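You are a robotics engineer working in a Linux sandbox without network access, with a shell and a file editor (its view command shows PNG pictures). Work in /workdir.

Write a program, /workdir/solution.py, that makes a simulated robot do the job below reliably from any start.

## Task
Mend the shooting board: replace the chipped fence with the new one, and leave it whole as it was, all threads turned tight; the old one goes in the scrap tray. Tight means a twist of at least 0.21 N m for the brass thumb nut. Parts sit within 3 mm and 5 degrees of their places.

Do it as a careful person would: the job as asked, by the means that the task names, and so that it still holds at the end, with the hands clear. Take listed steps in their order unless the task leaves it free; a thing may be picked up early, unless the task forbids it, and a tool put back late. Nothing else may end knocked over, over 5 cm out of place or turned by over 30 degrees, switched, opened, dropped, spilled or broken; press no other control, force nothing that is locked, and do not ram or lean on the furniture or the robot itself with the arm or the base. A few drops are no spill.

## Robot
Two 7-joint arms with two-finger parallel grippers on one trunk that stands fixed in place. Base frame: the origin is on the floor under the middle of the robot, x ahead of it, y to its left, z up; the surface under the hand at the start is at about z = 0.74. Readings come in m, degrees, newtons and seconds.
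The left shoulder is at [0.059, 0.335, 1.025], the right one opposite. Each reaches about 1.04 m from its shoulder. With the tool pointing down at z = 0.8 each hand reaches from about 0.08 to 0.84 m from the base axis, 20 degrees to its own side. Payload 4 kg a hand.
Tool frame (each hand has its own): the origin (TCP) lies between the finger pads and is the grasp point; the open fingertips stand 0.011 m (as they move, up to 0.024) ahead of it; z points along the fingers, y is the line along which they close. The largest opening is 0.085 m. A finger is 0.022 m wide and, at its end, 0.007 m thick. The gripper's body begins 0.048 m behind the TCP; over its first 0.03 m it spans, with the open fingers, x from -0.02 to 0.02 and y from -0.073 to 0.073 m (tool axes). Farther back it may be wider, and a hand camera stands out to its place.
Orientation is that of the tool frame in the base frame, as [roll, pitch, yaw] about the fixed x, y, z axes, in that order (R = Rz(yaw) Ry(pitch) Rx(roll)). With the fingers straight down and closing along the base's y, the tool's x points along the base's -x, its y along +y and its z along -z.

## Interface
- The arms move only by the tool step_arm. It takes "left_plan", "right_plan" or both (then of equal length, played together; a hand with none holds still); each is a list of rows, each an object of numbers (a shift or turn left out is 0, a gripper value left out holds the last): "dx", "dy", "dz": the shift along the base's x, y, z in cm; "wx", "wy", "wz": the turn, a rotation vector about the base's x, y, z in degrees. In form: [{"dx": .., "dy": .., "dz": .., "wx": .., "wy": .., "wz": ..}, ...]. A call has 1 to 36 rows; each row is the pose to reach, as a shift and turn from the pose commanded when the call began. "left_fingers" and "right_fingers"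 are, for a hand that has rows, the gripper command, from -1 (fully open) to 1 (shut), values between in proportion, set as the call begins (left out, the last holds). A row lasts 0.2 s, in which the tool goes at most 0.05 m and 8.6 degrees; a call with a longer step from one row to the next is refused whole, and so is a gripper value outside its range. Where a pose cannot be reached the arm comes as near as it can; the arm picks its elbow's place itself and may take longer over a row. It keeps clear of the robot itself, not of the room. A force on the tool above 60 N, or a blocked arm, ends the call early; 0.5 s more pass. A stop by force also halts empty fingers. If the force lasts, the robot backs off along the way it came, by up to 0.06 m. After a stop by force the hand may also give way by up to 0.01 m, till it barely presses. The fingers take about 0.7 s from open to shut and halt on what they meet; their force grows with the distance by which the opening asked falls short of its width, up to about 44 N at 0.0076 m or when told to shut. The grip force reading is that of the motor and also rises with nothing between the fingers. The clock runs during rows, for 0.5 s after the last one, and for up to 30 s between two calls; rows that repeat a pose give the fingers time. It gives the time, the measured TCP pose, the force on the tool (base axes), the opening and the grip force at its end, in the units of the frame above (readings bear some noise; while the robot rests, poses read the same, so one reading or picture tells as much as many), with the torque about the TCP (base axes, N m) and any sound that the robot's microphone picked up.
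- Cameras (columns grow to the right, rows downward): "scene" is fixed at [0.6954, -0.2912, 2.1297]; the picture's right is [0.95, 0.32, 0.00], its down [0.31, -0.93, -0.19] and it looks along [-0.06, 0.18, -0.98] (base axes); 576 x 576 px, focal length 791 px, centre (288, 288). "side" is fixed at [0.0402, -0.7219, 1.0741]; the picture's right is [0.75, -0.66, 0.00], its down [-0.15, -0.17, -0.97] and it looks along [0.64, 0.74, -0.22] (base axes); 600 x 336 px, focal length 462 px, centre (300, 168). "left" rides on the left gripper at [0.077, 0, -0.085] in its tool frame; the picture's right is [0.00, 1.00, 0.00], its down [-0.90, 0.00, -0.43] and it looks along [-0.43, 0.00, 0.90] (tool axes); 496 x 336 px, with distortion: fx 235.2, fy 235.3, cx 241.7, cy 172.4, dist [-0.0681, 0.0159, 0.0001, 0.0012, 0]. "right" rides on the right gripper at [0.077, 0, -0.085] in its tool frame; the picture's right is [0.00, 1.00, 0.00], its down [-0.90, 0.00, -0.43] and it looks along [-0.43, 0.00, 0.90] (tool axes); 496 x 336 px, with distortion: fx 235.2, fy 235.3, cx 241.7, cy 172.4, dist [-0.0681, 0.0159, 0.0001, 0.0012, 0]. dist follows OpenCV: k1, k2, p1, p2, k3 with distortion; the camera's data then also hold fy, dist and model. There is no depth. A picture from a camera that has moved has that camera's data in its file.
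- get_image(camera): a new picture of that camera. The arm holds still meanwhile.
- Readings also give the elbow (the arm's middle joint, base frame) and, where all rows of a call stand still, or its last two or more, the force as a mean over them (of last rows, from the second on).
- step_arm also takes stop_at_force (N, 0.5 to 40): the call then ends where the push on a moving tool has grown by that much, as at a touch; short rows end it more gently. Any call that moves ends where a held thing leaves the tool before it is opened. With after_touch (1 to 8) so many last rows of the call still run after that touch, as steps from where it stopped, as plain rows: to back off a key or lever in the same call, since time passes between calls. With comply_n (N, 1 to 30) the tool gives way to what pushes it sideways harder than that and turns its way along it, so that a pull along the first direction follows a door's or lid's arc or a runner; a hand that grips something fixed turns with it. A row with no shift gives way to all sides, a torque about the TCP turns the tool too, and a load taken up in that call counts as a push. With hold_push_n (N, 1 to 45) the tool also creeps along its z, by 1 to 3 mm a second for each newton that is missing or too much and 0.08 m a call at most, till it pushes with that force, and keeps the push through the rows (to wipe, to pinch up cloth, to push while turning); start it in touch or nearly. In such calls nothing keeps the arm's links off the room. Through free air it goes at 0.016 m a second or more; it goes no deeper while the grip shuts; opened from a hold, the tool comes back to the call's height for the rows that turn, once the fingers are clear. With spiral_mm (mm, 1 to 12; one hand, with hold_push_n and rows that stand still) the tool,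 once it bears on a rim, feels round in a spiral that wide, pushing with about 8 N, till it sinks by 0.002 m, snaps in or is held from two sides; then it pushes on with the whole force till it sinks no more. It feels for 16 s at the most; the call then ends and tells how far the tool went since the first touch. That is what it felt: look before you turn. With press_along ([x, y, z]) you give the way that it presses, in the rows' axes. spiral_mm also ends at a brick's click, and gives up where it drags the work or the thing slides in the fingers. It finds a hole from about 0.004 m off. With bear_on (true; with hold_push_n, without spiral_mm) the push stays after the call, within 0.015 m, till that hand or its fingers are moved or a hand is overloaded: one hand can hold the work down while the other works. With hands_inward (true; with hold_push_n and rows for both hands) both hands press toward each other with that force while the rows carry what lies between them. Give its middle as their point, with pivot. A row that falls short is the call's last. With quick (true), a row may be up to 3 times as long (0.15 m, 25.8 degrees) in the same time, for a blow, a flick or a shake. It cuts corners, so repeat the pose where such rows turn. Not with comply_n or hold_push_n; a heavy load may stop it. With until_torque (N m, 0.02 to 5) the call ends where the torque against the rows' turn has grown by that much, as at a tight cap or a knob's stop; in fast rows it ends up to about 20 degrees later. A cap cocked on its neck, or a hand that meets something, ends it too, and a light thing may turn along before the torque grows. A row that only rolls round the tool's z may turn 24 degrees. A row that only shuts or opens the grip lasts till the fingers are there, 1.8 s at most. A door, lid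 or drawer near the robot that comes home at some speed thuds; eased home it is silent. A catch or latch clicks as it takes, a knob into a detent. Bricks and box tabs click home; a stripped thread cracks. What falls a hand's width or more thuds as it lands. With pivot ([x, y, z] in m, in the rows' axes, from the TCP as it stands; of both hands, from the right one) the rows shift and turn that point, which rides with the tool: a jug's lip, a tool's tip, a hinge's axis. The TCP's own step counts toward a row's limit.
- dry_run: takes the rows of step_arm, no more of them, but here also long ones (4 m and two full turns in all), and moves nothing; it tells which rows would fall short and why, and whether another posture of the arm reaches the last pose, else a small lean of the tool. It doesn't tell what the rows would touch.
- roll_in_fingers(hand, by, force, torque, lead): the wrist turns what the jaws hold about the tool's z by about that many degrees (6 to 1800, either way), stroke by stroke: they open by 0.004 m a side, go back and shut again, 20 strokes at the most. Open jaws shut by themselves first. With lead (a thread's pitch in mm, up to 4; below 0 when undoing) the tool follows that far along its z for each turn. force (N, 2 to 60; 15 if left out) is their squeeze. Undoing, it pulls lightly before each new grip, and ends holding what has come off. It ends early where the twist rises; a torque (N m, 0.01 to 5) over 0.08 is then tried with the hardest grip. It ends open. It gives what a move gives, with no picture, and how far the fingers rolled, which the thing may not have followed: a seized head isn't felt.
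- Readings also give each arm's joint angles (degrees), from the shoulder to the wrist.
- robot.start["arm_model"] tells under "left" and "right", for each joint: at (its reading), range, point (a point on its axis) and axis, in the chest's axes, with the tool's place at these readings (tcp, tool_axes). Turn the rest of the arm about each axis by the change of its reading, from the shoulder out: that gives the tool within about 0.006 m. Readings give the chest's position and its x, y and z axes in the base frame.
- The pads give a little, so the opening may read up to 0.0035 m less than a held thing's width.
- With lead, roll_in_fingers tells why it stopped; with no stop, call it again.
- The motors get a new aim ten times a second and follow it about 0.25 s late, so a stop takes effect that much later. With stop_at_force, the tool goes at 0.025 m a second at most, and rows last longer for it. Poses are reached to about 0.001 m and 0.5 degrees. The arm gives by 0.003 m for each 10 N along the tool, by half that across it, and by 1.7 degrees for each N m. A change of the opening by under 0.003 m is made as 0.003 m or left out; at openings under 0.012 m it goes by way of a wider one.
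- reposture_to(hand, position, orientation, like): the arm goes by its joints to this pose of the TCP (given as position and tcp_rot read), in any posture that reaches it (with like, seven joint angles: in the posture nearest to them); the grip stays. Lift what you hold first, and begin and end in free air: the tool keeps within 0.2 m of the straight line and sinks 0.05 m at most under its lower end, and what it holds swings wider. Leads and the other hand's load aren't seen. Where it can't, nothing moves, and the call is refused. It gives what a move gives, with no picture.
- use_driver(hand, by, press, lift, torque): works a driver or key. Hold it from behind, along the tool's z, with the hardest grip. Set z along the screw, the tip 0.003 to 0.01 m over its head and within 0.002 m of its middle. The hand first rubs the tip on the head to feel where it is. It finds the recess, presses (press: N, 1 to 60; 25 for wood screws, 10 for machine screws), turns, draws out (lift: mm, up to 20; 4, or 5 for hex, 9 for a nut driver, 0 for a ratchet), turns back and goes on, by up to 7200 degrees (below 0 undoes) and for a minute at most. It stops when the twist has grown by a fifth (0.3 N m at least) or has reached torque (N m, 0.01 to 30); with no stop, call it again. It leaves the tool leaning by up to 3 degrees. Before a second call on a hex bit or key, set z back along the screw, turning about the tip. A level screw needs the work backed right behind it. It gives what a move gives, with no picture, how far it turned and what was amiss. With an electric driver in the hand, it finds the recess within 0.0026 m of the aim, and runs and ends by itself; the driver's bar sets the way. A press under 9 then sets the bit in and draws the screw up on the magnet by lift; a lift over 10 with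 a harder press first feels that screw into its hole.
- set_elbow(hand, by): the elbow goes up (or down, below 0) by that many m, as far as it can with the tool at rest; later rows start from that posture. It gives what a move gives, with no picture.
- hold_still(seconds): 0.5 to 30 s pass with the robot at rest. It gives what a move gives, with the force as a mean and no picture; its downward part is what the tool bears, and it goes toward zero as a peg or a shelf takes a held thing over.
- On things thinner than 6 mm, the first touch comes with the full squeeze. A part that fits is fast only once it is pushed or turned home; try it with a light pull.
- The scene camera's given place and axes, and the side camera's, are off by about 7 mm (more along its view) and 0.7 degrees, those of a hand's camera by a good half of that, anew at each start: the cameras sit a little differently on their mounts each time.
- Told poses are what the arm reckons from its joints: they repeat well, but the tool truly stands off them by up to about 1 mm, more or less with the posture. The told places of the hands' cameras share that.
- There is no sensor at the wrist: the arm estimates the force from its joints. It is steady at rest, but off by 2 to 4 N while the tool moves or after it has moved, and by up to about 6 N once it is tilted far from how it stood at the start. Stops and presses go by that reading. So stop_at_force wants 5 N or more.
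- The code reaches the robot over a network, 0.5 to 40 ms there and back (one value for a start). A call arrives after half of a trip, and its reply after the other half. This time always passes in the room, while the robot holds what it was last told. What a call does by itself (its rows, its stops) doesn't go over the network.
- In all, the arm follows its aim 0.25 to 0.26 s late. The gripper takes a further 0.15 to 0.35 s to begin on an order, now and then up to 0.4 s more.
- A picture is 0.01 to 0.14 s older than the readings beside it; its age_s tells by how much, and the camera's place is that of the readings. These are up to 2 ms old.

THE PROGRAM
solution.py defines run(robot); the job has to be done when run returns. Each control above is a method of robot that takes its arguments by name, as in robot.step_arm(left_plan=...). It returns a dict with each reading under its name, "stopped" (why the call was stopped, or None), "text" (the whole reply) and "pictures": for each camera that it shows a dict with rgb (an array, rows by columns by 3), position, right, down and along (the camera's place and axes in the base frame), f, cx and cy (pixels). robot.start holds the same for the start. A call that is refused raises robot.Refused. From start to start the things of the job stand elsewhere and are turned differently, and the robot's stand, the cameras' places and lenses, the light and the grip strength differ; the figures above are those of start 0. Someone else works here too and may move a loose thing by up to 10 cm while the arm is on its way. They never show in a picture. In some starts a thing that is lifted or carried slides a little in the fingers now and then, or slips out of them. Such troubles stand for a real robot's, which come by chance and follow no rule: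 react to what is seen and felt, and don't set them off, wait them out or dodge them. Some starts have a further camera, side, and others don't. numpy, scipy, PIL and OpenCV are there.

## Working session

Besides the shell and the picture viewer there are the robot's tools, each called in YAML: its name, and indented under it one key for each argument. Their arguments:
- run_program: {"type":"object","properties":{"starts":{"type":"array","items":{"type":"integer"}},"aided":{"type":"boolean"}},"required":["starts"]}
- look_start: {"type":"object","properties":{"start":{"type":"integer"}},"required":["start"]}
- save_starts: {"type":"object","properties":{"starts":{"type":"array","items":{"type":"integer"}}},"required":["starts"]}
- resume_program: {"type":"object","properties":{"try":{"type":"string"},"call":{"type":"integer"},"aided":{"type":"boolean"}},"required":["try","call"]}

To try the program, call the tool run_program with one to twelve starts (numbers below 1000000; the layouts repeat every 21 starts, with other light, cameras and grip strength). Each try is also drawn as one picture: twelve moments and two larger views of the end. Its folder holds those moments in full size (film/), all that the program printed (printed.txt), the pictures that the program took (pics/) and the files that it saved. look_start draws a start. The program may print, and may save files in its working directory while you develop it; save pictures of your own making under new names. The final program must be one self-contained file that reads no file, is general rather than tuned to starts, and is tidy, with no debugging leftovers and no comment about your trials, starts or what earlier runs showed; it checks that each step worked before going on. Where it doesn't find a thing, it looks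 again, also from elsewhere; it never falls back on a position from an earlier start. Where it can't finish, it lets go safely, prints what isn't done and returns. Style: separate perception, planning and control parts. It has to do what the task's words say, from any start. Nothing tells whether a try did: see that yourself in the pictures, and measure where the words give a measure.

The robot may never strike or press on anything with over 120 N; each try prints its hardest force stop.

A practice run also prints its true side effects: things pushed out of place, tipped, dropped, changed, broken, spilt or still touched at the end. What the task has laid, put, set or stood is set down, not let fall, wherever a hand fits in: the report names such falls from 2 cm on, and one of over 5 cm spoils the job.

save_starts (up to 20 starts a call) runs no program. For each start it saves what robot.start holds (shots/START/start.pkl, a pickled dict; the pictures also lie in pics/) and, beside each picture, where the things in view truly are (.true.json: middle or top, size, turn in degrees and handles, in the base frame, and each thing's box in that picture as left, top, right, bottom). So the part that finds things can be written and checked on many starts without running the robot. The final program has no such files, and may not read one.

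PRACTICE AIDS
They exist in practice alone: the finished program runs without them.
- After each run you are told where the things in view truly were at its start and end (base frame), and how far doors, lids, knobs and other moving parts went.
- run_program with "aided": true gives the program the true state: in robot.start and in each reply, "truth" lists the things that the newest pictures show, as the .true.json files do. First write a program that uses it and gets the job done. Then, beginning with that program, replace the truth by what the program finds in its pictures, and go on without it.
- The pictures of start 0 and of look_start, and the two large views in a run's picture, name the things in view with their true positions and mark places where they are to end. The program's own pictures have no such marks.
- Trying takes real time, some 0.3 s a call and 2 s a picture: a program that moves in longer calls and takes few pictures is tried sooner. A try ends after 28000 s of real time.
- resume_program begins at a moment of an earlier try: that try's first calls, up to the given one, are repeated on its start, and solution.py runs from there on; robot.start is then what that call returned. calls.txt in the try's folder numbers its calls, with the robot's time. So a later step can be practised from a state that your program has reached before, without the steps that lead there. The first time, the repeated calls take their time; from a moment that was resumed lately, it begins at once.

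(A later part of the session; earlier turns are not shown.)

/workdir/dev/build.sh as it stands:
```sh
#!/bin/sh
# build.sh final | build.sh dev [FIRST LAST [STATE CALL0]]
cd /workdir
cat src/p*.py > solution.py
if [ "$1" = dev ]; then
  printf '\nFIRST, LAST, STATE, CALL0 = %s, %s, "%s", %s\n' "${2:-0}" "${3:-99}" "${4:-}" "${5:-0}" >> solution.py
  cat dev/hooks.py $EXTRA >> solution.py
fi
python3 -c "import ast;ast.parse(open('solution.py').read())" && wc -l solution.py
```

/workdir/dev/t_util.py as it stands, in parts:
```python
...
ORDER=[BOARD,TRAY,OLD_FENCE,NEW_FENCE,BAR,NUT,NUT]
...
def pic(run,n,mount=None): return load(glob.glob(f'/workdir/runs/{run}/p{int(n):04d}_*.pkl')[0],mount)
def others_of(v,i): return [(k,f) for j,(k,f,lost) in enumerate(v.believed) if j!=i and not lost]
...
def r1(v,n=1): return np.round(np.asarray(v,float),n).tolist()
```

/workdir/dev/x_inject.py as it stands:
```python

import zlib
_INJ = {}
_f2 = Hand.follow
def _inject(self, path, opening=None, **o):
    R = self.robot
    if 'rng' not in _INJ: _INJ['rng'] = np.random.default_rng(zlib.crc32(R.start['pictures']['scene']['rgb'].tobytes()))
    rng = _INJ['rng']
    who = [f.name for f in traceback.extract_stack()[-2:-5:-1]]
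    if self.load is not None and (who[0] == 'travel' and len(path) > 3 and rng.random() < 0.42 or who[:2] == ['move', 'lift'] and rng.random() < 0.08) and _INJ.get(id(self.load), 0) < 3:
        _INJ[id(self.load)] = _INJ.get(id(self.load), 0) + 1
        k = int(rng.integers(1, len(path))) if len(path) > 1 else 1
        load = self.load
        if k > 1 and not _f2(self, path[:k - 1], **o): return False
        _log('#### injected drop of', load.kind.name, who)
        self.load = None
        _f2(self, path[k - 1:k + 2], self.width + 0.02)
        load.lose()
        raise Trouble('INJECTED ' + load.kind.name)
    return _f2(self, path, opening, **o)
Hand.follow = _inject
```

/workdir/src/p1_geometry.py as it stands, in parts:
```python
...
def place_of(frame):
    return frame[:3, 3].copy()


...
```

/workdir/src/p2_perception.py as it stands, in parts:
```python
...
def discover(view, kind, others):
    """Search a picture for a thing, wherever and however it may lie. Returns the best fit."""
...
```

```bash
cd /workdir && sed -n 1,340p src/p5_job.py
```

```text
# ======================================================================================================
# The job
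# ======================================================================================================

THREAD_TURN = 2160.0    # from a tight nut to one that lies loose on its stud's tip
THREAD = THREAD_TURN / 360 * PITCH
TIGHT_TWIST = 0.30      # N m, as read; well above the 0.21 asked for
PARKING_X = 0.38        # an idle hand waits this far ahead, in line with its shoulder
PARKING_JOINTS = (0.0, 5.0, 0.0, 105.0, 0.0, 70.0, 0.0)
ATTEMPTS = 10


class Thing:
    """A thing and where it is believed to be: on the table, or carried by the board or by a hand."""

    def __init__(self, kind, seat=None):
        self.kind, self.seat = kind, seat
        self.carrier, self.local, self.lost, self.fitted = None, None, True, False

    @property
    def frame(self):
        """The pose; None until the thing or what carries it has been seen."""
        if self.carrier is None:
            return self.local
        return None if self.carrier.frame is None else self.carrier.frame @ self.local

    def put_at(self, frame, carrier=None):
        self.carrier, self.lost, self.fitted = carrier, False, False
        self.local = frame if carrier is None else inverse(carrier.frame) @ frame

    def lose(self):
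        self.put_at(self.frame)
        self.lost = True


class Bench:
    """The things of the job, and the looking that keeps track of them."""

    LOOKOUTS = ((0.52, -0.05), (0.50, -0.33), (0.33, -0.10), (0.52, 0.12), (0.33, -0.38), (0.60, -0.20), (0.33, 0.15))

    def __init__(self, robot):
        self.robot = robot
        x, y = STUD_LINE
        bar_z = BOARD_TOP + OLD_FENCE.height
        self.board, self.tray = Thing(BOARD), Thing(TRAY)
        self.old, self.new = Thing(OLD_FENCE, pose((x, y, BOARD_TOP))), Thing(NEW_FENCE, pose((x, y, BOARD_TOP)))
        self.bar = Thing(BAR, pose((x, y, bar_z)))
        self.nuts = [Thing(NUT, pose((x + side * STUD_SPAN / 2, y, bar_z + BAR.height))) for side in (-1, 1)]
        self.things = [self.board, self.tray, self.old, self.new, self.bar, *self.nuts]
        for part in (self.old, self.bar, *self.nuts):
            self.seat(part)

    def seat(self, part, height=0.0):
        part.carrier, part.local, part.lost, part.fitted = self.board, raised(part.seat, height), False, True

    def lay(self, thing, frame):
        """Note that a thing lies at this pose; on the board, it goes along with that."""
        if thing.seat is None:
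            thing.put_at(level(*frame[:2, 3], TABLE_Z, yaw_of(frame)))
        else:
            x, y, _ = transform(inverse(self.board.frame), place_of(frame))
            thing.put_at(frame, self.board if abs(x) < BOARD.length / 2 and abs(y) < BOARD.width / 2 else None)

    def others(self, thing):
        """Everything else whose place is known, as (kind, pose) pairs."""
        return [(other.kind, other.frame) for other in self.things if other is not thing and not other.lost
                and not (other.carrier is self.board and self.board.lost)]

    def terrain(self, without=None, extra=()):
        """What a hand must pass over; a lost thing counts where it was last."""
        return Terrain([*extra] + [(thing.kind, thing.frame) for thing in self.things
                                   if thing is not without and thing.frame is not None])

    def is_in_tray(self, part):
        corners = transform(inverse(self.tray.frame) @ part.frame, part.kind.shape.corners)
        return not part.lost and (np.abs(corners) < (TRAY.length / 2, TRAY.width / 2, 0.05)).all() \
            and abs(wrap(tilt_of(part.frame), 90)) < 4

    def is_in_the_way(self, part):
        """Whether a part lies where the fence, or the fingers that hold it, must go."""
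        x, y, _ = transform(inverse(self.board.frame @ self.new.seat) @ part.frame, part.kind.shape.points).T
        return ((np.abs(x) < NEW_FENCE.length / 2 + 0.01) & (np.abs(y) < 0.036)).any()

    def see_board(self, view):
        """Bring the board's pose up to date; tells whether it is where it was."""
        self.lay(self.board, self.board.frame)
        fit = fit_pose(view, BOARD, self.board.frame, (0.004, 0.004, 0.001, 0.25, 0.25, 2), self.others(self.board))
        if fit.good:
            self.board.put_at(fit.frame)
        return fit.good

    def is_seen_in_place(self, view, thing, slack):
        """Whether a thing, whose ends may be hidden, is where it is believed to be."""
        fit = fit_pose(view, thing.kind, thing.frame, (0.001, slack, 0.002, 0.5, 1, 1), self.others(thing),
                       reaches=(7, 5, 3, 2, 2))
        return fit.lengthwise_support > 0.65 and fit.colour > 0.5 and is_near(fit.frame, thing.frame, slack, 4)

    def see_lying(self, view, thing):
        """Bring the pose of a loose thing up to date; tells whether it is in the picture."""
        kind, others = thing.kind, self.others(thing)
        fit = fit_pose(view, kind, thing.frame, (0.004, 0.004, 0.003, 0.5, 0.5, 2), others)
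        if fit.support < 0.85 or fit.colour < 0.7:
            fit = best_fit([fit, discover(view, kind, others)])
        if fit.good:
            self.lay(thing, grounded(kind, settled(kind, fit.frame), place_of(view.camera), Terrain(others)))
        return fit.good

    def see_load(self, view, hand):
        """Measure how the held thing lies in the fingers, where it may have slid or tipped; tells whether it could."""
        part = hand.load
        spread, reaches = (0.002, 0.002, 0.003, 0.4, 0.5, 1), (6, 4, 3, 2, 2)
        fit = fit_pose(view, part.kind, part.frame, spread, reaches=reaches)
        if fit.support < 0.85:
            slid = best_fit(fit_pose(view, part.kind, raised(part.frame, rise), spread, reaches=reaches)
                            for rise in (0.004, -0.004, -0.008, -0.012))
            fit = slid if slid.support > fit.support + 0.05 else fit
        if fit.support < 0.7:
            guesses = [part.frame @ pose((x, 0, z)) @ spin("y", pitch)
                       for x in (0, -0.008, 0.008) for z in (0, -0.008) for pitch in (0, -10, 10, -25, 25)]
            tipped = best_fit(fit_pose(view, part.kind, guess, (0.006, 0.002, 0.004, 0.5, 6, 1)) for guess in guesses)
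            fit = tipped if tipped.support > fit.support + 0.15 else fit
        if fit.good:
            part.put_at(fit.frame, hand)
        return fit.good

    def search(self, hand, thing, not_at=()):
        """Look for a thing from above the table, from one place after another."""
        thing.lost = True
        for view in self._overviews(hand, thing):
            fit = discover(view, thing.kind, self.others(thing))
            if fit.support > 0.68 and fit.colour > 0.65 and fit.spill < 0.5 \
                    and all(np.linalg.norm(fit.frame[:2, 3] - frame[:2, 3]) > 0.03 for frame in not_at):
                self.lay(thing, settled(thing.kind, fit.frame))
                return
        raise Trouble(f"the {thing.kind.name} is nowhere to be seen")

    def _overviews(self, hand, thing):
        tools = [tool_pose((x, y, TABLE_Z + 0.33), 0, 25) for x, y in self.LOOKOUTS]
        if thing.local is not None:
            x, y = thing.frame[:2, 3]
            tools.sort(key=lambda tool: np.hypot(tool[0, 3] + 0.08 - x, tool[1, 3] - y))
            if thing.seat is not None:
                tools.insert(0, hand.arm.viewpoint(NUT, level(x, y, TABLE_Z + 0.04), 0.16))
        for tool in tools:
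            if tool is not None and hand.arm.reaches(tool):
                with contextlib.suppress(FellShort):
                    hand.travel(tool, hand.FULL_OPENING)
                yield hand.look()
        yield View(self.robot.get_image(camera="scene")["pictures"]["scene"])


class Handler:
    """What one hand does with the things on the bench."""

    def __init__(self, robot, name, bench):
        self.bench, self.hand = bench, Hand(robot, name, bench.terrain)
        self.arm, self.side = self.hand.arm, np.sign(self.hand.arm.shoulder[1])
        self.snags, self.bad_spots = [], []

    # ---- Looking ------------------------------------------------------------------------------------

    def park(self):
        """Send the empty hand out of the way, with the arm in a posture that leaves every joint room."""
        hand, goal = self.hand, tool_pose((PARKING_X, self.arm.shoulder[1], TABLE_Z + 0.28), 0)
        with contextlib.suppress(FellShort):
            hand.travel(goal, Hand.FULL_OPENING)
        if not is_near(hand.frame, goal, 0.01) or np.abs(hand.joints - PARKING_JOINTS).max() > 60:
            hand.unwind(goal, PARKING_JOINTS)
        hand.shortfalls = 0

    def calibrate(self):
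        """Find how the hand's camera sits by looking at the board from three sides."""
        hand, bench, board, views = self.hand, self.bench, self.bench.board, []
        if board.lost:
            bench.search(hand, board)
        hand.mount = np.eye(4)
        for swing in (-100, 0, 100):
            eye = board.frame @ pose((-0.02, self.side * 0.04, 0))
            tool = level(*eye[:2, 3], TABLE_Z, self.arm.azimuth(eye) + swing) @ tool_pose((-0.075, 0, 0.135), 0)
            while not self.arm.reaches(tool):
                tool = displaced(tool, 0.01 * (self.arm.shoulder - place_of(tool)) * (1, 1, 0))
            hand.travel(tool)
            views.append(hand.look())
        for offset in (0.007, 0.003):
            guesses = [displaced(board.frame, (x * offset, y * offset, 0)) for x in (-1, 0, 1) for y in (-1, 0, 1)]
            fits = [best_fit(fit_pose(view, BOARD, guess, (0.008, 0.008, 0.005, 0.8, 0.8, 3), bench.others(board))
                             for guess in guesses) for view in views]
            mount, frame, misfit = calibrate_mount(views, fits)
            board.put_at(frame)
            for view in views:
                view.camera = view.told @ mount
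        if misfit > 2.5 or sum(fit.good for fit in fits) < 2:
            board.lose()
            raise Trouble("the views of the board do not agree")
        hand.mount, hand.calibrated = mount, True

    def find(self, thing):
        """Bring the open hand close over a thing, looking until it is seen where it was expected."""
        hand, bench, not_at = self.hand, self.bench, []
        for _ in range(6):
            if bench.board.lost:
                bench.search(hand, bench.board)
            searched = thing.lost
            if searched:
                bench.search(hand, thing, not_at)
            expected = thing.frame
            viewpoint = self.arm.viewpoint(thing.kind, expected, max(0.055, thing.kind.width))
            if viewpoint is None:
                raise Trouble(f"the {thing.kind.name} is out of reach")
            hand.travel(viewpoint, min(thing.kind.width + 0.026, Hand.FULL_OPENING))
            view = hand.look()
            if thing.fitted:
                bench.board.lost = not bench.see_board(view)
                if not bench.board.lost:
                    return
            elif not bench.see_lying(view, thing):
                not_at += [expected] * searched
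                thing.lose()
            elif np.linalg.norm(transform(thing.frame, thing.kind.middle)
                                - transform(expected, thing.kind.middle)) < 0.012:
                return
        raise Trouble(f"the {thing.kind.name} does not stay in one place")

    # ---- Taking and putting down --------------------------------------------------------------------

    def grasps(self, part):
        """The ways to take a part, handiest first, less those that the hand has failed to get into."""
        return sorted((grasp for grasp in grasps(self.arm, part.kind, part.frame, self.bench.terrain(part))
                       if not any(is_near(grasp.tool, snag, 0.012, 15) for snag in self.snags)),
                      key=lambda grasp: grasp.awkwardness)

    def reach_down(self, tool, opening):
        """Come down on a tool pose from above, feeling for anything in the way."""
        hand = self.hand
        self.snags.append(tool)
        hand.travel(tool, opening)
        if not hand.move(tool, step=0.005, stop_at_force=10) and hand.frame[2, 3] > tool[2, 3] + 0.002:
            hand.move(raised(hand.aim, 0.03))
            raise Trouble("the fingers met something on their way down")
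        self.snags.pop()

    def take(self, part, grasp):
        hand = self.hand
        self.reach_down(grasp.tool, grasp.opening)
        if not hand.grip(grasp.width):
            hand.set_fingers(grasp.opening)
            hand.back_off(0.03)
            raise Trouble(f"the fingers did not close on the {part.kind.name}")
        local = inverse(hand.frame) @ grasp.tool @ inverse(grasp.grip)
        local[1, 3] -= transform(local, part.kind.middle)[1]
        if part.kind is NUT and is_near(part.frame, self.bench.board.frame @ part.seat, 0.012) and not hand.comes_up():
            hand.release()
            hand.back_off(0.03)
            self.bench.seat(part, THREAD)
            raise Trouble("the nut is on its thread")
        part.put_at(hand.frame @ local, hand)
        hand.load, self.snags = part, []
        self.lift()

    def lift(self):
        """Raise the load straight up until it is seen to be clear of everything near it."""
        hand, part = self.hand, self.hand.load
        start = raised(hand.relaxed(), max(0.0, hand.lag()))
        hand.follow([start])
        for extra in (0, 0.01, 0.01):
            if not hand.move(hand.above(raised(hand.aim, extra)), step=0.005, stop_at_force=12):
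                hand.move(start, step=0.005, stop_at_force=15)
                hand.release()
                hand.back_off(0.03)
                raise Trouble(f"the {part.kind.name} sticks")
            if self.bench.see_load(hand.look(), hand) and hand.above(hand.aim)[2, 3] < hand.aim[2, 3] + 0.005:
                return

    def pick(self, part, goal, suits=lambda grasp: True):
        """Take a part in a suitable grasp with which it can be put at goal, first setting it right if need be."""
        for _ in range(6):
            self.find(part)
            terrain = self.bench.terrain(part)
            for grasp in self.grasps(part) if tilt_of(part.frame) < 12 else ():
                if abs(grasp.grip[0, 3]) < 0.035 and suits(grasp) \
                        and tool_to_place(self.arm, part.kind, goal, grasp.grip, grasp.width, terrain) is not None:
                    self.take(part, grasp)
                    return
            self.set_right(part)
        raise Trouble(f"the {part.kind.name} cannot be taken")

    def spots_for(self, part, wish):
        bench = self.bench
        reserved = [(NEW_FENCE, bench.board.frame @ bench.new.seat)] + self.bad_spots
        other_hand = (PARKING_X, -self.arm.shoulder[1])
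        return (spot for spot in free_spots(part.kind, bench.terrain(part, reserved), bench.board.frame, wish)
                if np.linalg.norm(spot[:2, 3] - other_hand) > 0.27)

    def placement(self, part, grips, spots):
        """The best attitude and spot for a part with one of these (grip, width) pairs: their index and the tool pose."""
        terrain = self.bench.terrain(part)
        for attitude, spot in itertools.product(better_attitudes(part.kind, part.frame), spots):
            frame = part.kind.resting(*place_of(spot), spin("z", yaw_of(spot)) @ attitude)
            for index, (grip, width) in enumerate(grips):
                tool = tool_to_place(self.arm, part.kind, frame, grip, width, terrain)
                if tool is not None:
                    return index, tool
        return None, None

    def set_right(self, part):
        """Bring a part that lies badly one step nearer to lying the right way up, in the open and within reach."""
        terrain, options = self.bench.terrain(part), self.grasps(part)
        if part.kind is NUT:
            spots = turning_spots(self.arm, terrain, self.spots_for(part, place_of(part.frame)))
        else:
            spots = self.spots_for(part, transform(self.bench.board.frame, (-0.24, self.side * 0.1, 0)))
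        index, tool = self.placement(part, [(grasp.grip, grasp.width) for grasp in options],
                                     itertools.islice(spots, 4))
        if tool is None:
            self.drag(part)
        else:
            self.take(part, options[index])
            self.put(tool @ inverse(options[index].grip))

    def drag(self, part):
        """Draw a part with the fingertips on its top to where there is room to grip it."""
        hand, plan = self.hand, drag_for(self.arm, part.kind, part.frame, self.bench.terrain(part))
        self.snags = []
        if plan is None:
            raise Trouble(f"there is no getting at the {part.kind.name}")
        tool, shift = plan
        hand.set_fingers(0.0)
        hand.travel(tool)
        hand.touch_down(raised(tool, -0.004))
        hand.move(raised(hand.aim, hand.lag() - 0.002))
        hand.move(displaced(hand.aim, shift), step=0.004)
        hand.move(raised(hand.aim, 0.03))
        self.bench.lay(part, displaced(part.frame, shift))

    def tool_for(self, frame):
        """The tool pose that puts the load at this pose, or at one that looks the same."""
        hand = self.hand
        kind, grip = hand.load.kind, inverse(hand.load.local)
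```

```bash
cd /workdir && sed -n 341,661p src/p5_job.py; sed -n 140,146p src/p2_perception.py
```

```text
        tool = tool_to_place(self.arm, kind, frame, grip, hand.width, self.bench.terrain(hand.load))
        return self.arm.handiest(kind, frame, grip) @ grip if tool is None else tool

    def carry_over(self, frame):
        """Bring the load over this pose, allowing for how it has slid in the fingers. Returns the last view."""
        hand = self.hand
        for _ in range(3):
            goal = self.tool_for(frame)
            hand.travel(goal)
            view = hand.look()
            if self.bench.see_load(view, hand) and is_near(self.tool_for(frame), goal, 0.003, 2):
                break
        return view

    def set_down(self, frame):
        """Lower the load from over this pose until it touches, let go and come away."""
        hand, part, goal = self.hand, self.hand.load, self.tool_for(frame)
        if not hand.touch_down(raised(goal, -0.008)) or hand.frame[2, 3] > goal[2, 3] + 0.009:
            self.bad_spots.append((part.kind, frame))
            hand.move(raised(hand.aim, 0.02), step=0.01)
            raise Trouble(f"the {part.kind.name} did not come to rest where it should")
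        placed = goal @ part.local
        hand.move(raised(hand.aim, hand.lag() - 0.0005))
        hand.release()
        self.bench.lay(part, placed)
        hand.back_off(0.055)
        if not self.bench.see_lying(hand.look(), part):
            part.lose()

    def put(self, frame):
        """Bring the load to this pose and leave it there. A place that the hand does not get to is not tried again."""
        try:
            self.carry_over(frame)
        except FellShort:
            self.bad_spots.append((self.hand.load.kind, frame))
            raise
        self.set_down(frame)

    def lay_aside(self, wish):
        """Set the load down on the free spot nearest to a point."""
        hand, part = self.hand, self.hand.load
        _, tool = self.placement(part, [(inverse(part.local), hand.width)],
                                 itertools.islice(self.spots_for(part, wish), 150))
        if tool is None:
            raise Trouble(f"there is no room for the {part.kind.name}")
        self.put(tool @ part.local)

    # ---- Onto the studs -----------------------------------------------------------------------------

    def line_up(self, seat, height):
        """Hold the load over its seat with its underside at this height above the board's underside."""
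        hand, bench, station = self.hand, self.bench, raised(seat, height - seat[2, 3])
        for _ in range(8):
            view = hand.look()
            if not bench.see_load(view, hand):
                raise Trouble(f"the {hand.load.kind.name} cannot be made out in the fingers")
            if not bench.see_board(view):
                self.lift()
                raise Trouble("the board has moved")
            error = difference(self.tool_for(bench.board.frame @ station), hand.frame)
            if np.linalg.norm(error[:2]) > 0.01:
                return False
            if np.linalg.norm(error[:2]) < 0.0004 and abs(error[2]) < 0.002 and np.abs(error[3:]).max() < 0.5:
                break
            hand.move(displaced(hand.aim, error), step=0.005, stop_at_force=8)
        return True

    def slide_on(self, seat):
        """Bring the load down over the stud or studs until it rests on its seat."""
        hand, part, board = self.hand, self.hand.load, self.bench.board

        def height():
            return (inverse(board.frame) @ part.frame)[2, 3]

        for radius in (0.0012, 0.0018, 0.0018, 0.0025, 0.003):
            hand.travel(self.tool_for(board.frame @ seat))
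            if not self.line_up(seat, STUD_TOP + 0.003):
                continue
            for _ in range(6):
                hand.ease_down(height() - seat[2, 3] + 0.004)
                if height() < seat[2, 3] + 0.002:
                    return
                if hand.feel_round(radius if height() > STUD_TOP - 0.002 else 0.0009):
                    continue
                if height() > STUD_TOP - 0.002:
                    break
                hand.move(raised(hand.aim, hand.lag() + 0.002))
                if not self.line_up(seat, height()):
                    break
            self.lift()
        raise Trouble(f"the {part.kind.name} does not go over the studs")

    def check_seated(self, parts):
        """Make sure in a picture that these parts sit in their places."""
        bench, view = self.bench, self.hand.look()
        if not bench.see_board(view):
            bench.board.lost = True
            raise Trouble("the board has moved")
        for part in parts:
            if not bench.is_seen_in_place(view, part, 0.003):
                raise Trouble(f"the {part.kind.name} does not sit in its place")

    # ---- Threads ------------------------------------------------------------------------------------

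    def strokes_for(self, nut):
        strokes = self.arm.strokes_for(self.bench.board.frame @ nut.seat)
        if strokes is None:
            raise Trouble("the stud is out of reach")
        return strokes

    def reach_round(self, nut):
        """Put the open fingers round a nut on its stud."""
        self.find(nut)
        _, grip, _ = self.strokes_for(nut)
        self.reach_down(level(*place_of(nut.frame), self.arm.azimuth(nut.frame)) @ grip, NUT.width + 0.014)

    def swing_to(self, nut, grip, twist):
        """With the open fingers round a nut, turn the hand to this twist and close on it again."""
        hand, frame = self.hand, level(*place_of(nut.frame), self.arm.azimuth(nut.frame))
        now = wrap(heading_of(hand.aim) - yaw_of(frame))
        start = frame @ spin("z", now) @ grip
        path = [] if is_near(start, hand.aim, 0.01, 4) else straight_path(hand.aim, start, 0.005, 5)
        path += screw_path(start, frame[:2, 3], twist - now, turn_step=20)
        if not hand.follow(path, quick=True) or not hand.grip(NUT.width):
            hand.release()
            hand.back_off(0.03)
            raise Trouble("the fingers did not close on the nut")

    def turn(self, nut, angle, **options):
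        """Turn the gripped nut, following its thread up or down. Returns the angle turned."""
        hand, board = self.hand, self.bench.board
        height, start, centre = nut.local[2, 3] - nut.seat[2, 3], hand.frame, nut.frame[:2, 3]

        def height_after(turned):
            return np.clip(height + turned / 360 * PITCH, 0, THREAD)

        if not hand.follow(screw_path(hand.relaxed(), centre, angle, height_after(angle) - height), **options):
            angle = angle / 2 + wrap(heading_of(hand.aim) - heading_of(start) - angle / 2)
        elif abs(angle) > 80:    # the stud makes the hand turn about its true place
            board.local = displaced(board.local, np.append(0.6 * (pivot_of(start, hand.frame, angle) - centre), 0))
        self.bench.seat(nut, height_after(angle))
        return angle

    def unscrew(self, nut):
        """Undo a nut stroke by stroke and lift it off."""
        hand = self.hand
        self.reach_round(nut)
        _, grip, swing = self.strokes_for(nut)
        for _ in range(int(1.5 * THREAD_TURN / (2 * swing))):
            self.swing_to(nut, grip, -swing)
            at_tip = nut.local[2, 3] - nut.seat[2, 3] > (THREAD_TURN - swing) / 360 * PITCH
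            self.turn(nut, swing if at_tip else 2 * swing)
            if at_tip:
                loose = inverse(hand.frame) @ level(*place_of(nut.frame), heading_of(hand.frame))
                if hand.comes_up():
                    nut.put_at(hand.frame @ loose, hand)
                    hand.load = nut
                    self.lift()
                    return
                self.turn(nut, swing)
            hand.release()
        raise Trouble("the nut does not come off")

    def start_thread(self, nut):
        """Put the held nut on its stud's tip and turn it until a pull shows that the thread has caught."""
        hand, swing = self.hand, min(self.strokes_for(nut)[2], 70)
        for _ in range(4):
            self.slide_on(raised(nut.seat, THREAD))
            hand.move(raised(hand.aim, hand.lag() - 0.001))
            hand.follow(screw_path(hand.aim, nut.frame[:2, 3], -swing, -swing / 360 * PITCH))
            if not hand.comes_up():
                hand.release()
                self.bench.seat(nut, THREAD - swing / 360 * PITCH)
                return
            self.lift()
        raise Trouble("the thread does not catch")

    def tighten(self, nut):
        """Run a nut down stroke by stroke until the twist it holds is measured to be tight."""
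        hand, (_, grip, swing) = self.hand, self.strokes_for(nut)
        for _ in range(int(1.5 * THREAD_TURN / (2 * swing)) + 4):
            self.swing_to(nut, grip, swing)
            room = 2 * swing
            if (nut.local[2, 3] - nut.seat[2, 3]) / PITCH * 360 - 180 > room:
                self.turn(nut, -room)
                hand.release()
                continue
            twists = []
            room += self.turn(nut, 16 - room, until_torque=0.35)
            while room >= 4 and len(twists) < 10 and (len(twists) < 3 or np.mean(twists[-3:]) < TIGHT_TWIST + 0.05):
                room += self.turn(nut, -4)
                twists.append(hand.torque[2])
            loaded = hand.torque[2]
            hand.release()
            if loaded - hand.torque[2] > TIGHT_TWIST:
                self.bench.seat(nut)
                return
        raise Trouble("the nut does not get tight")


class Job:
    """The steps of the repair. Each can be begun afresh after a Trouble."""

    def __init__(self, robot):
        self.robot, self.bench = robot, Bench(robot)
        self.right, self.left = Handler(robot, "right", self.bench), Handler(robot, "left", self.bench)

    def steps(self):
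        bench = self.bench
        near, far = bench.nuts
        return [("find the board, the scrap tray and the new fence", self.survey),
                ("take off the near nut", lambda: self.take_off(near, (-0.01, 0.0))),
                ("take off the far nut", lambda: self.take_off(far, (0.06, 0.0))),
                ("take off the clamping bar", lambda: self.take_off(bench.bar, (0.03, -0.136))),
                ("take off the chipped fence", lambda: self.take_off(bench.old, (0.03, 0.07))),
                ("lay the chipped fence in the scrap tray", self.scrap),
                ("fit the new fence", lambda: self.fit_block(bench.new)),
                ("fit the clamping bar", lambda: self.fit_block(bench.bar)),
                ("screw on and tighten the far nut", lambda: self.fit_nut(far)),
                ("screw on and tighten the near nut", lambda: self.fit_nut(near)),
                ("check the mended board", self.inspect)]

    def survey(self):
        self.left.park()
        self.right.park()
        if not self.right.hand.calibrated:
            self.right.calibrate()
        for thing in (self.bench.tray, self.bench.new):
            if thing.lost:
                self.bench.search(self.right.hand, thing)

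    def take_off(self, part, aside):
        """Take a part off the studs and lay it on the deck, near a point given in the board's frame."""
        right, bench = self.right, self.bench
        if part.lost:
            right.find(part)
        if part.kind is NUT and part.fitted:
            right.unscrew(part)
        elif bench.is_in_the_way(part) or part is bench.old and part.frame[1, 3] < bench.board.frame[1, 3] - 0.07:
            right.pick(part, bench.board.frame @ pose((*aside, BOARD_TOP + 0.02)))
        else:
            return
        right.lay_aside(transform(bench.board.frame, (*aside, 0)))

    def scrap(self):
        left, bench = self.left, self.bench
        self.right.park()
        if not left.hand.calibrated:
            left.calibrate()
        left.find(bench.tray)
        left.find(bench.old)
        if bench.is_in_tray(bench.old):
            return
        floor = raised(bench.tray.frame, TRAY_FLOOR)
        left.pick(bench.old, floor)
        for place in (bench.old.frame, floor):    # held askew, it cannot fall into the gap beside the tray
            left.hand.travel(left.arm.within_reach(left.tool_for(level(*place_of(place), yaw_of(floor) - 45))))
        if not bench.is_seen_in_place(left.carry_over(floor), bench.tray, 0.008):
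            raise Trouble("the scrap tray has been moved")
        left.set_down(floor)
        if not bench.is_in_tray(bench.old):
            raise Trouble("the chipped fence is not in the tray")

    def fit_block(self, part):
        right, bench = self.right, self.bench
        self.left.park()
        right.pick(part, bench.board.frame @ part.seat)
        right.slide_on(part.seat)
        right.hand.release()
        bench.seat(part)
        right.hand.back_off(0.06)
        right.check_seated([part])

    def fit_nut(self, nut):
        right = self.right
        if nut.fitted:
            right.reach_round(nut)
        else:
            lean = right.strokes_for(nut)[0]
            right.pick(nut, self.bench.board.frame @ nut.seat, lambda grasp: lean <= grasp.lean <= 25)
            right.start_thread(nut)
        right.tighten(nut)
        right.hand.back_off(0.04)

    def inspect(self):
        right, bench = self.right, self.bench
        right.find(bench.bar)
        right.hand.travel(right.arm.viewpoint(BAR, bench.bar.frame, 0.09), Hand.FULL_OPENING)
        right.check_seated([bench.bar, *bench.nuts])

    def recover(self):
        """Lay down what is still held, and straighten out an arm that keeps falling short."""
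        for handler in (self.left, self.right):
            if handler.hand.load is not None:
                handler.lift()
                handler.lay_aside(place_of(handler.hand.frame))
            if handler.hand.shortfalls > 1:
                handler.park()

    def attempt(self, step):
        """Do a step, beginning afresh with empty hands after a trouble; tells whether it got done."""
        for _ in range(ATTEMPTS):
            try:
                self.recover()
                step()
                return True
            except (Trouble, self.robot.Refused) as trouble:
                print(f"Trouble: {trouble}.")
        return False

    def run(self):
        steps = self.steps()
        while steps and self.attempt(steps[0][1]):
            steps.pop(0)
        self.attempt(self.left.park)
        self.attempt(self.right.park)
        print("Not done: " + "; ".join(name for name, _ in steps) + "." if steps else "The board is mended.")


def run(robot):
    Job(robot).run()
        if table_tone is not None and (self.table_tone - table_tone)[1:].sum() > 0.06:
            self.table_tone = table_tone
        errors = np.array([(tones - self.table_tone - tone) / PALETTE_SPREAD for tone in PALETTE.values()])
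        glare = (smooth.max(axis=2) > 245) & np.isin(list(PALETTE), GLARING)[:, None, None]
        errors[glare] = np.maximum(errors[glare], 0) * (0, 1, 1)    # glare only ever takes colour away
        misfits = (errors ** 2).sum(axis=3)
        self.masks = dict(zip(PALETTE, misfits - misfits.min(axis=0) < 1.0))
```

```bash
cd /workdir && EXTRA=dev/x_inject.py dev/build.sh dev 0 99 && cat dev/hooks.py && cat dev/t_util.py && cat dev/t10.py && ls runs | tail -15 && nproc
```

```text
1808 solution.py


# ---------------- development hooks ----------------
import pickle, sys, time as _time, traceback
_LOG = open('log.txt', 'w', buffering=1)
def _log(*a): print(*a, file=_LOG)
def _r(v, n=1): return np.round(np.asarray(v, float), n).tolist()
_MM = np.repeat([1e3, 1], 3)
class _Rec:
    def __init__(s, robot):
        s._robot = robot; s.start = robot.start; s.Refused = robot.Refused; s.n = CALL0; s.last = robot.start; s.truth = []; s.job = None
    def step_arm(s, **kw):
        s.n += 1
        o = s._robot.step_arm(**kw); s.last = o; return o
    def reposture_to(s, **kw):
        s.n += 1
        o = s._robot.reposture_to(**kw); s.last = o; _log(f'{s.n:4d} REPOSTURE', o['text'][:150].replace('\n', ' '), o[kw['hand'] + '_joint angles']); return o
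    def get_image(s, **kw):
        s.n += 1
        o = s._robot.get_image(**kw); s.truth = o.get('truth', [])
        pickle.dump((o, s.last, _state(s.job)), open(f'p{s.n:04d}_{kw["camera"]}.pkl', 'wb'))
        _log(f'{s.n:4d} PIC', kw['camera'], ' '.join(f"{t['name'].split()[-1] if 'fence' not in t['name'] else t['name'][:3]}{_r(np.array(t['centre'])*1e3,0)}/{t['yaw']:.0f}/{t['tilt']}".replace('.0','').replace(' ','') for t in s.truth if 'centre' in t and 'leaf' not in t['name']))
        return o
def _state(job):
    H = (job.left.hand, job.right.hand)
    car = {id(job.bench.board): 'board', id(H[0]): 'left', id(H[1]): 'right'}
    return dict(things=[(car.get(id(t.carrier)), t.local, t.lost, t.fitted) for t in job.bench.things],
                hands={h.name: (h.aim, h.mount, h.calibrated, None if h.load is None else job.bench.things.index(h.load), h.width) for h in H})
def _restore(job, st):
    car = {'board': job.bench.board, 'left': job.left.hand, 'right': job.right.hand, None: None}
    for t, (c, l, lost, fitted) in zip(job.bench.things, st['things']): t.carrier, t.local, t.lost, t.fitted = car[c], l, lost, fitted
    for h in (job.left.hand, job.right.hand):
        h.aim, h.mount, h.calibrated, i, h.width = st['hands'][h.name]; h.load = None if i is None else job.bench.things[i]
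_follow = Hand.follow
def _f(self, path, opening=None, **o):
    who = '<'.join(f.name for f in traceback.extract_stack()[-2:-5:-1])
    try: return _follow(self, path, opening, **o)
    finally:
        R = self.robot; L = R.last; h = self.name
        _log(f"{R.n:4d} {L['time']:.0f}s {h[0]} {who} n{len(path)} p{_r(place_of(self.frame)*1e3)} h{heading_of(self.frame):.0f} e{_r(difference(self.frame, self.aim)*_MM)} F{_r(self.force)} Tz{self.torque[2]} o{self.opening*1e3:.1f}/{L[h+'_gripper_force']:.0f} q{[int(q) for q in L[h+'_joint angles']]}".replace(', ', ','), L.get('heard') or '', (L['stopped'] or '')[:110])
Hand.follow = _f
_fit = fit_pose
def fit_pose(view, kind, guess, spread, others=(), **k):
    F = _fit(view, kind, guess, spread, others, **k)
    who = traceback.extract_stack()[-2].name
    if not who.startswith('<') and who != 'discover':
        _log(f"       fit {who} {_fs(kind, F)} d{_r(difference(F.frame, guess)*_MM)}".replace(', ', ','))
    return F
def _fs(kind, F):
    if F.frame is None: return kind.name + ' none'
    return f"{kind.name} s{F.support:.2f} c{F.colour:.2f}/{F.spill:.2f} m{_r(transform(F.frame, UP*kind.height/2)*1e3)} y{yaw_of(F.frame):.1f} t{tilt_of(F.frame):.0f}".replace(', ', ',')
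_disc = discover
def discover(view, kind, others):
    t = _time.time(); F = _disc(view, kind, others); _log(f"       discover {_fs(kind, F)} {_time.time()-t:.1f}s"); return F
_cal = calibrate_mount
def calibrate_mount(*a):
    m, b, mis = _cal(*a); _log('       mount', _r(difference(m, np.eye(4))*_MM, 2), _r(place_of(b)*1e3), round(yaw_of(b), 2), 'misfit', round(mis, 1)); return m, b, mis
_attempt = Job.attempt
def _a(self, step):
    R = self.robot
    def wrapped():
        pickle.dump(_state(self), open(f'state{R.n:04d}.pkl', 'wb'))
        name = next((n for n, s in self._steps if s == step), 'other')
        _log(f'==== {name} at call {R.n} t={R.last["time"]:.0f} real={_time.time()-_T0:.0f}')
        try: return step()
        except Exception as e: _log('!!!!', repr(e)); raise
    return _attempt(self, wrapped)
Job.attempt = _a
_T0 = _time.time()
def run(robot):
    R = _Rec(robot); job = R.job = Job(R)
    if STATE: _restore(job, pickle.load(open(STATE, 'rb')) if 'state' in STATE else pickle.load(open(STATE, 'rb'))[2])
    job._steps = job.steps()[FIRST:LAST]
    job.steps = lambda: list(job._steps)
    (globals().get('special') or Job.run)(job)
    print('sim', R.last['time'], 'calls', R.n, 'real', round(_time.time() - _T0))
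import pickle,glob,json,sys,os,time,numpy as np,cv2
src=''.join(open(f).read() for f in sorted(glob.glob('/workdir/src/p[123]*.py' if os.environ.get('P3') else '/workdir/src/p[12]*.py')))
exec(compile(src,'core','exec'))
def toolof(L,h='right'): return pose(L[h+'_position'],Rotation.from_euler('xyz',L[h+'_tcp_rot'],degrees=True))
ORDER=[BOARD,TRAY,OLD_FENCE,NEW_FENCE,BAR,NUT,NUT]
def load(f,mount=None):
    d=pickle.load(open(f,"rb")); o,L=d[:2]
    c=list(o['pictures'])[0]
    if mount is None: mount=d[2]['hands'][c][1] if len(d)>2 and c!='scene' else np.eye(4)
    v=View(o['pictures'][c],mount,toolof(L,c),L[c+'_opening']) if c in('left','right') else View(o['pictures'][c])
    v.truth=o.get('truth',[]); v.name=f; v.believed=[]
    if len(d)>2:
        T=d[2]['things']
        for k,t in zip(ORDER,T):
            car={None:np.eye(4),'board':T[0][1],'left':toolof(L,'left'),'right':toolof(L,'right')}[t[0]]
            v.believed.append((k,None if t[1] is None or car is None else car@t[1],t[2]))
    return v
def pic(run,n,mount=None): return load(glob.glob(f'/workdir/runs/{run}/p{int(n):04d}_*.pkl')[0],mount)
def others_of(v,i): return [(k,f) for j,(k,f,lost) in enumerate(v.believed) if j!=i and not lost]
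KINDS={'new fence':NEW_FENCE,'chipped fence':OLD_FENCE,'clamping bar':BAR,'brass thumb nut':NUT,'shooting board':BOARD,'scrap tray':TRAY}
def things(truth):
    out=[]
    for t in truth:
        if t['name'] in KINDS and 'centre' in t:
            k=KINDS[t['name']]; c=t['centre']
            out.append((k,level(c[0],c[1],0.74 if k is BOARD else c[2]-k.height/2,t['yaw']+90)))
    return out
def draw(v,items,sc=2,others=()):
    im=cv2.resize(v.rgb[...,::-1].astype(np.uint8),None,fx=sc,fy=sc,interpolation=cv2.INTER_CUBIC)
    for i,(k,f) in enumerate(items):
        if f is None: continue
        O=Outline(v,k,f,list(others)+[it for j,it in enumerate(items) if j!=i and it[1] is not None])
        for u,ww in zip(O.pixels,O.weights): cv2.circle(im,tuple(np.round(((u+0.5)*sc-0.5)*16).astype(int)),14,(0,255,0) if ww>0.4 else (0,0,255),-1,cv2.LINE_AA,4)
    cv2.putText(im,getattr(v,'name','')[-30:],(5,16),0,0.5,(0,255,255),1)
    return im
def crop(v,im,point,sc,half=50):
    u=((v.project(np.array([point]))[0]+0.5)*sc).astype(int); h=int(half*sc)
    im=cv2.copyMakeBorder(im,h,h,h,h,cv2.BORDER_CONSTANT); u=np.clip(u,0,[im.shape[1]-2*h,im.shape[0]-2*h])
    return im[u[1]:u[1]+2*h,u[0]:u[0]+2*h].copy()
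def sheet(ims,cols,out='/workdir/out/a.png'):
    H=max(i.shape[0] for i in ims);W=max(i.shape[1] for i in ims)
    M=np.zeros(((len(ims)+cols-1)//cols*H,cols*W,3),np.uint8)
    for k,i in enumerate(ims): M[k//cols*H:k//cols*H+i.shape[0],k%cols*W:k%cols*W+i.shape[1]]=i
    cv2.imwrite(out,M)
def r1(v,n=1): return np.round(np.asarray(v,float),n).tolist()
import pickle,glob,numpy as np,os,sys
os.chdir('/tmp')
src=''.join(open(f).read() for f in sorted(glob.glob('/workdir/src/p*.py')))+'\nFIRST,LAST,STATE,CALL0=0,99,"",0\n'+open('/workdir/dev/hooks.py').read()
exec(compile(src,'core','exec'))
class Fake:
    Refused=RuntimeError
    def __init__(s,start): s.start=start; s.n=0; s.last=start
def job_at(run,n):
    o,L,st=pickle.load(open(glob.glob(f'/workdir/runs/{run}/p{int(n):04d}_*.pkl')[0],'rb'))
    start=dict(pickle.load(open('/workdir/shots/0/start.pkl','rb'))); start.update({k:v for k,v in L.items() if k!='arm_model'})
    job=Job(Fake(start)); _restore(job,st); return job,o
022_start31
022_start33
023_start21
024_start34
024_start35
024_start36
024_start37
024_start38
024_start39
024_start40
024_start41
024_start42
024_start45
024_start46
024_start52
2
```

```bash
cd /workdir && N=50 timeout 550 python3 dev/t12.py 'fence,nut,bar' '024_start45' '024_start38' 2>&1 | tail -30
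```

```text
Counter({('new fence', np.True_): 15, ('clamping bar', np.True_): 2})
```

```bash
cd /workdir && cat > /tmp/t.py <<'E'
exec(open('dev/t_util.py').read())
for n in (234,):
    v=pic('024_start45',n)
    print([(t['name'],t.get('centre'),t.get('tilt')) for t in v.truth if 'centre' in t])
    for i in (2,3):
        k=ORDER[i]
        F=discover(v,k,others_of(v,i))
        print(k.name, None if F.frame is None else r1(place_of(F.frame)*1e3), F.support,F.colour,F.spill)
E
python3 /tmp/t.py; N=70 timeout 500 python3 dev/t12.py 'fence,nut,bar' '022_start2[0-9]' 2>&1 | tail -30
```

```text
[('new fence', [0.747, -0.285, 0.752], 0), ('clamping bar', [0.57, -0.226, 0.747], 0), ('brass thumb nut', [0.65, -0.149, 0.78], 0), ('brass thumb nut', [0.751, -0.014, 0.78], 0), ('chipped fence', [0.72, -0.086, 0.784], 0), ('shooting board', [0.69, -0.015, 0.781], 0), ('shooting board leaflet', [0.971, 0.07, 0.873], 0), ('scrap tray', [0.695, 0.247, 0.756], 0)]
chipped fence [718.4, -86.8, 772.3] 0.935064935064935 0.9930555555555556 0.1736111111111111
new fence [745.0, -287.5, 739.0] 0.990625 0.9831932773109243 0.0
Counter({('new fence', np.True_): 7})
```

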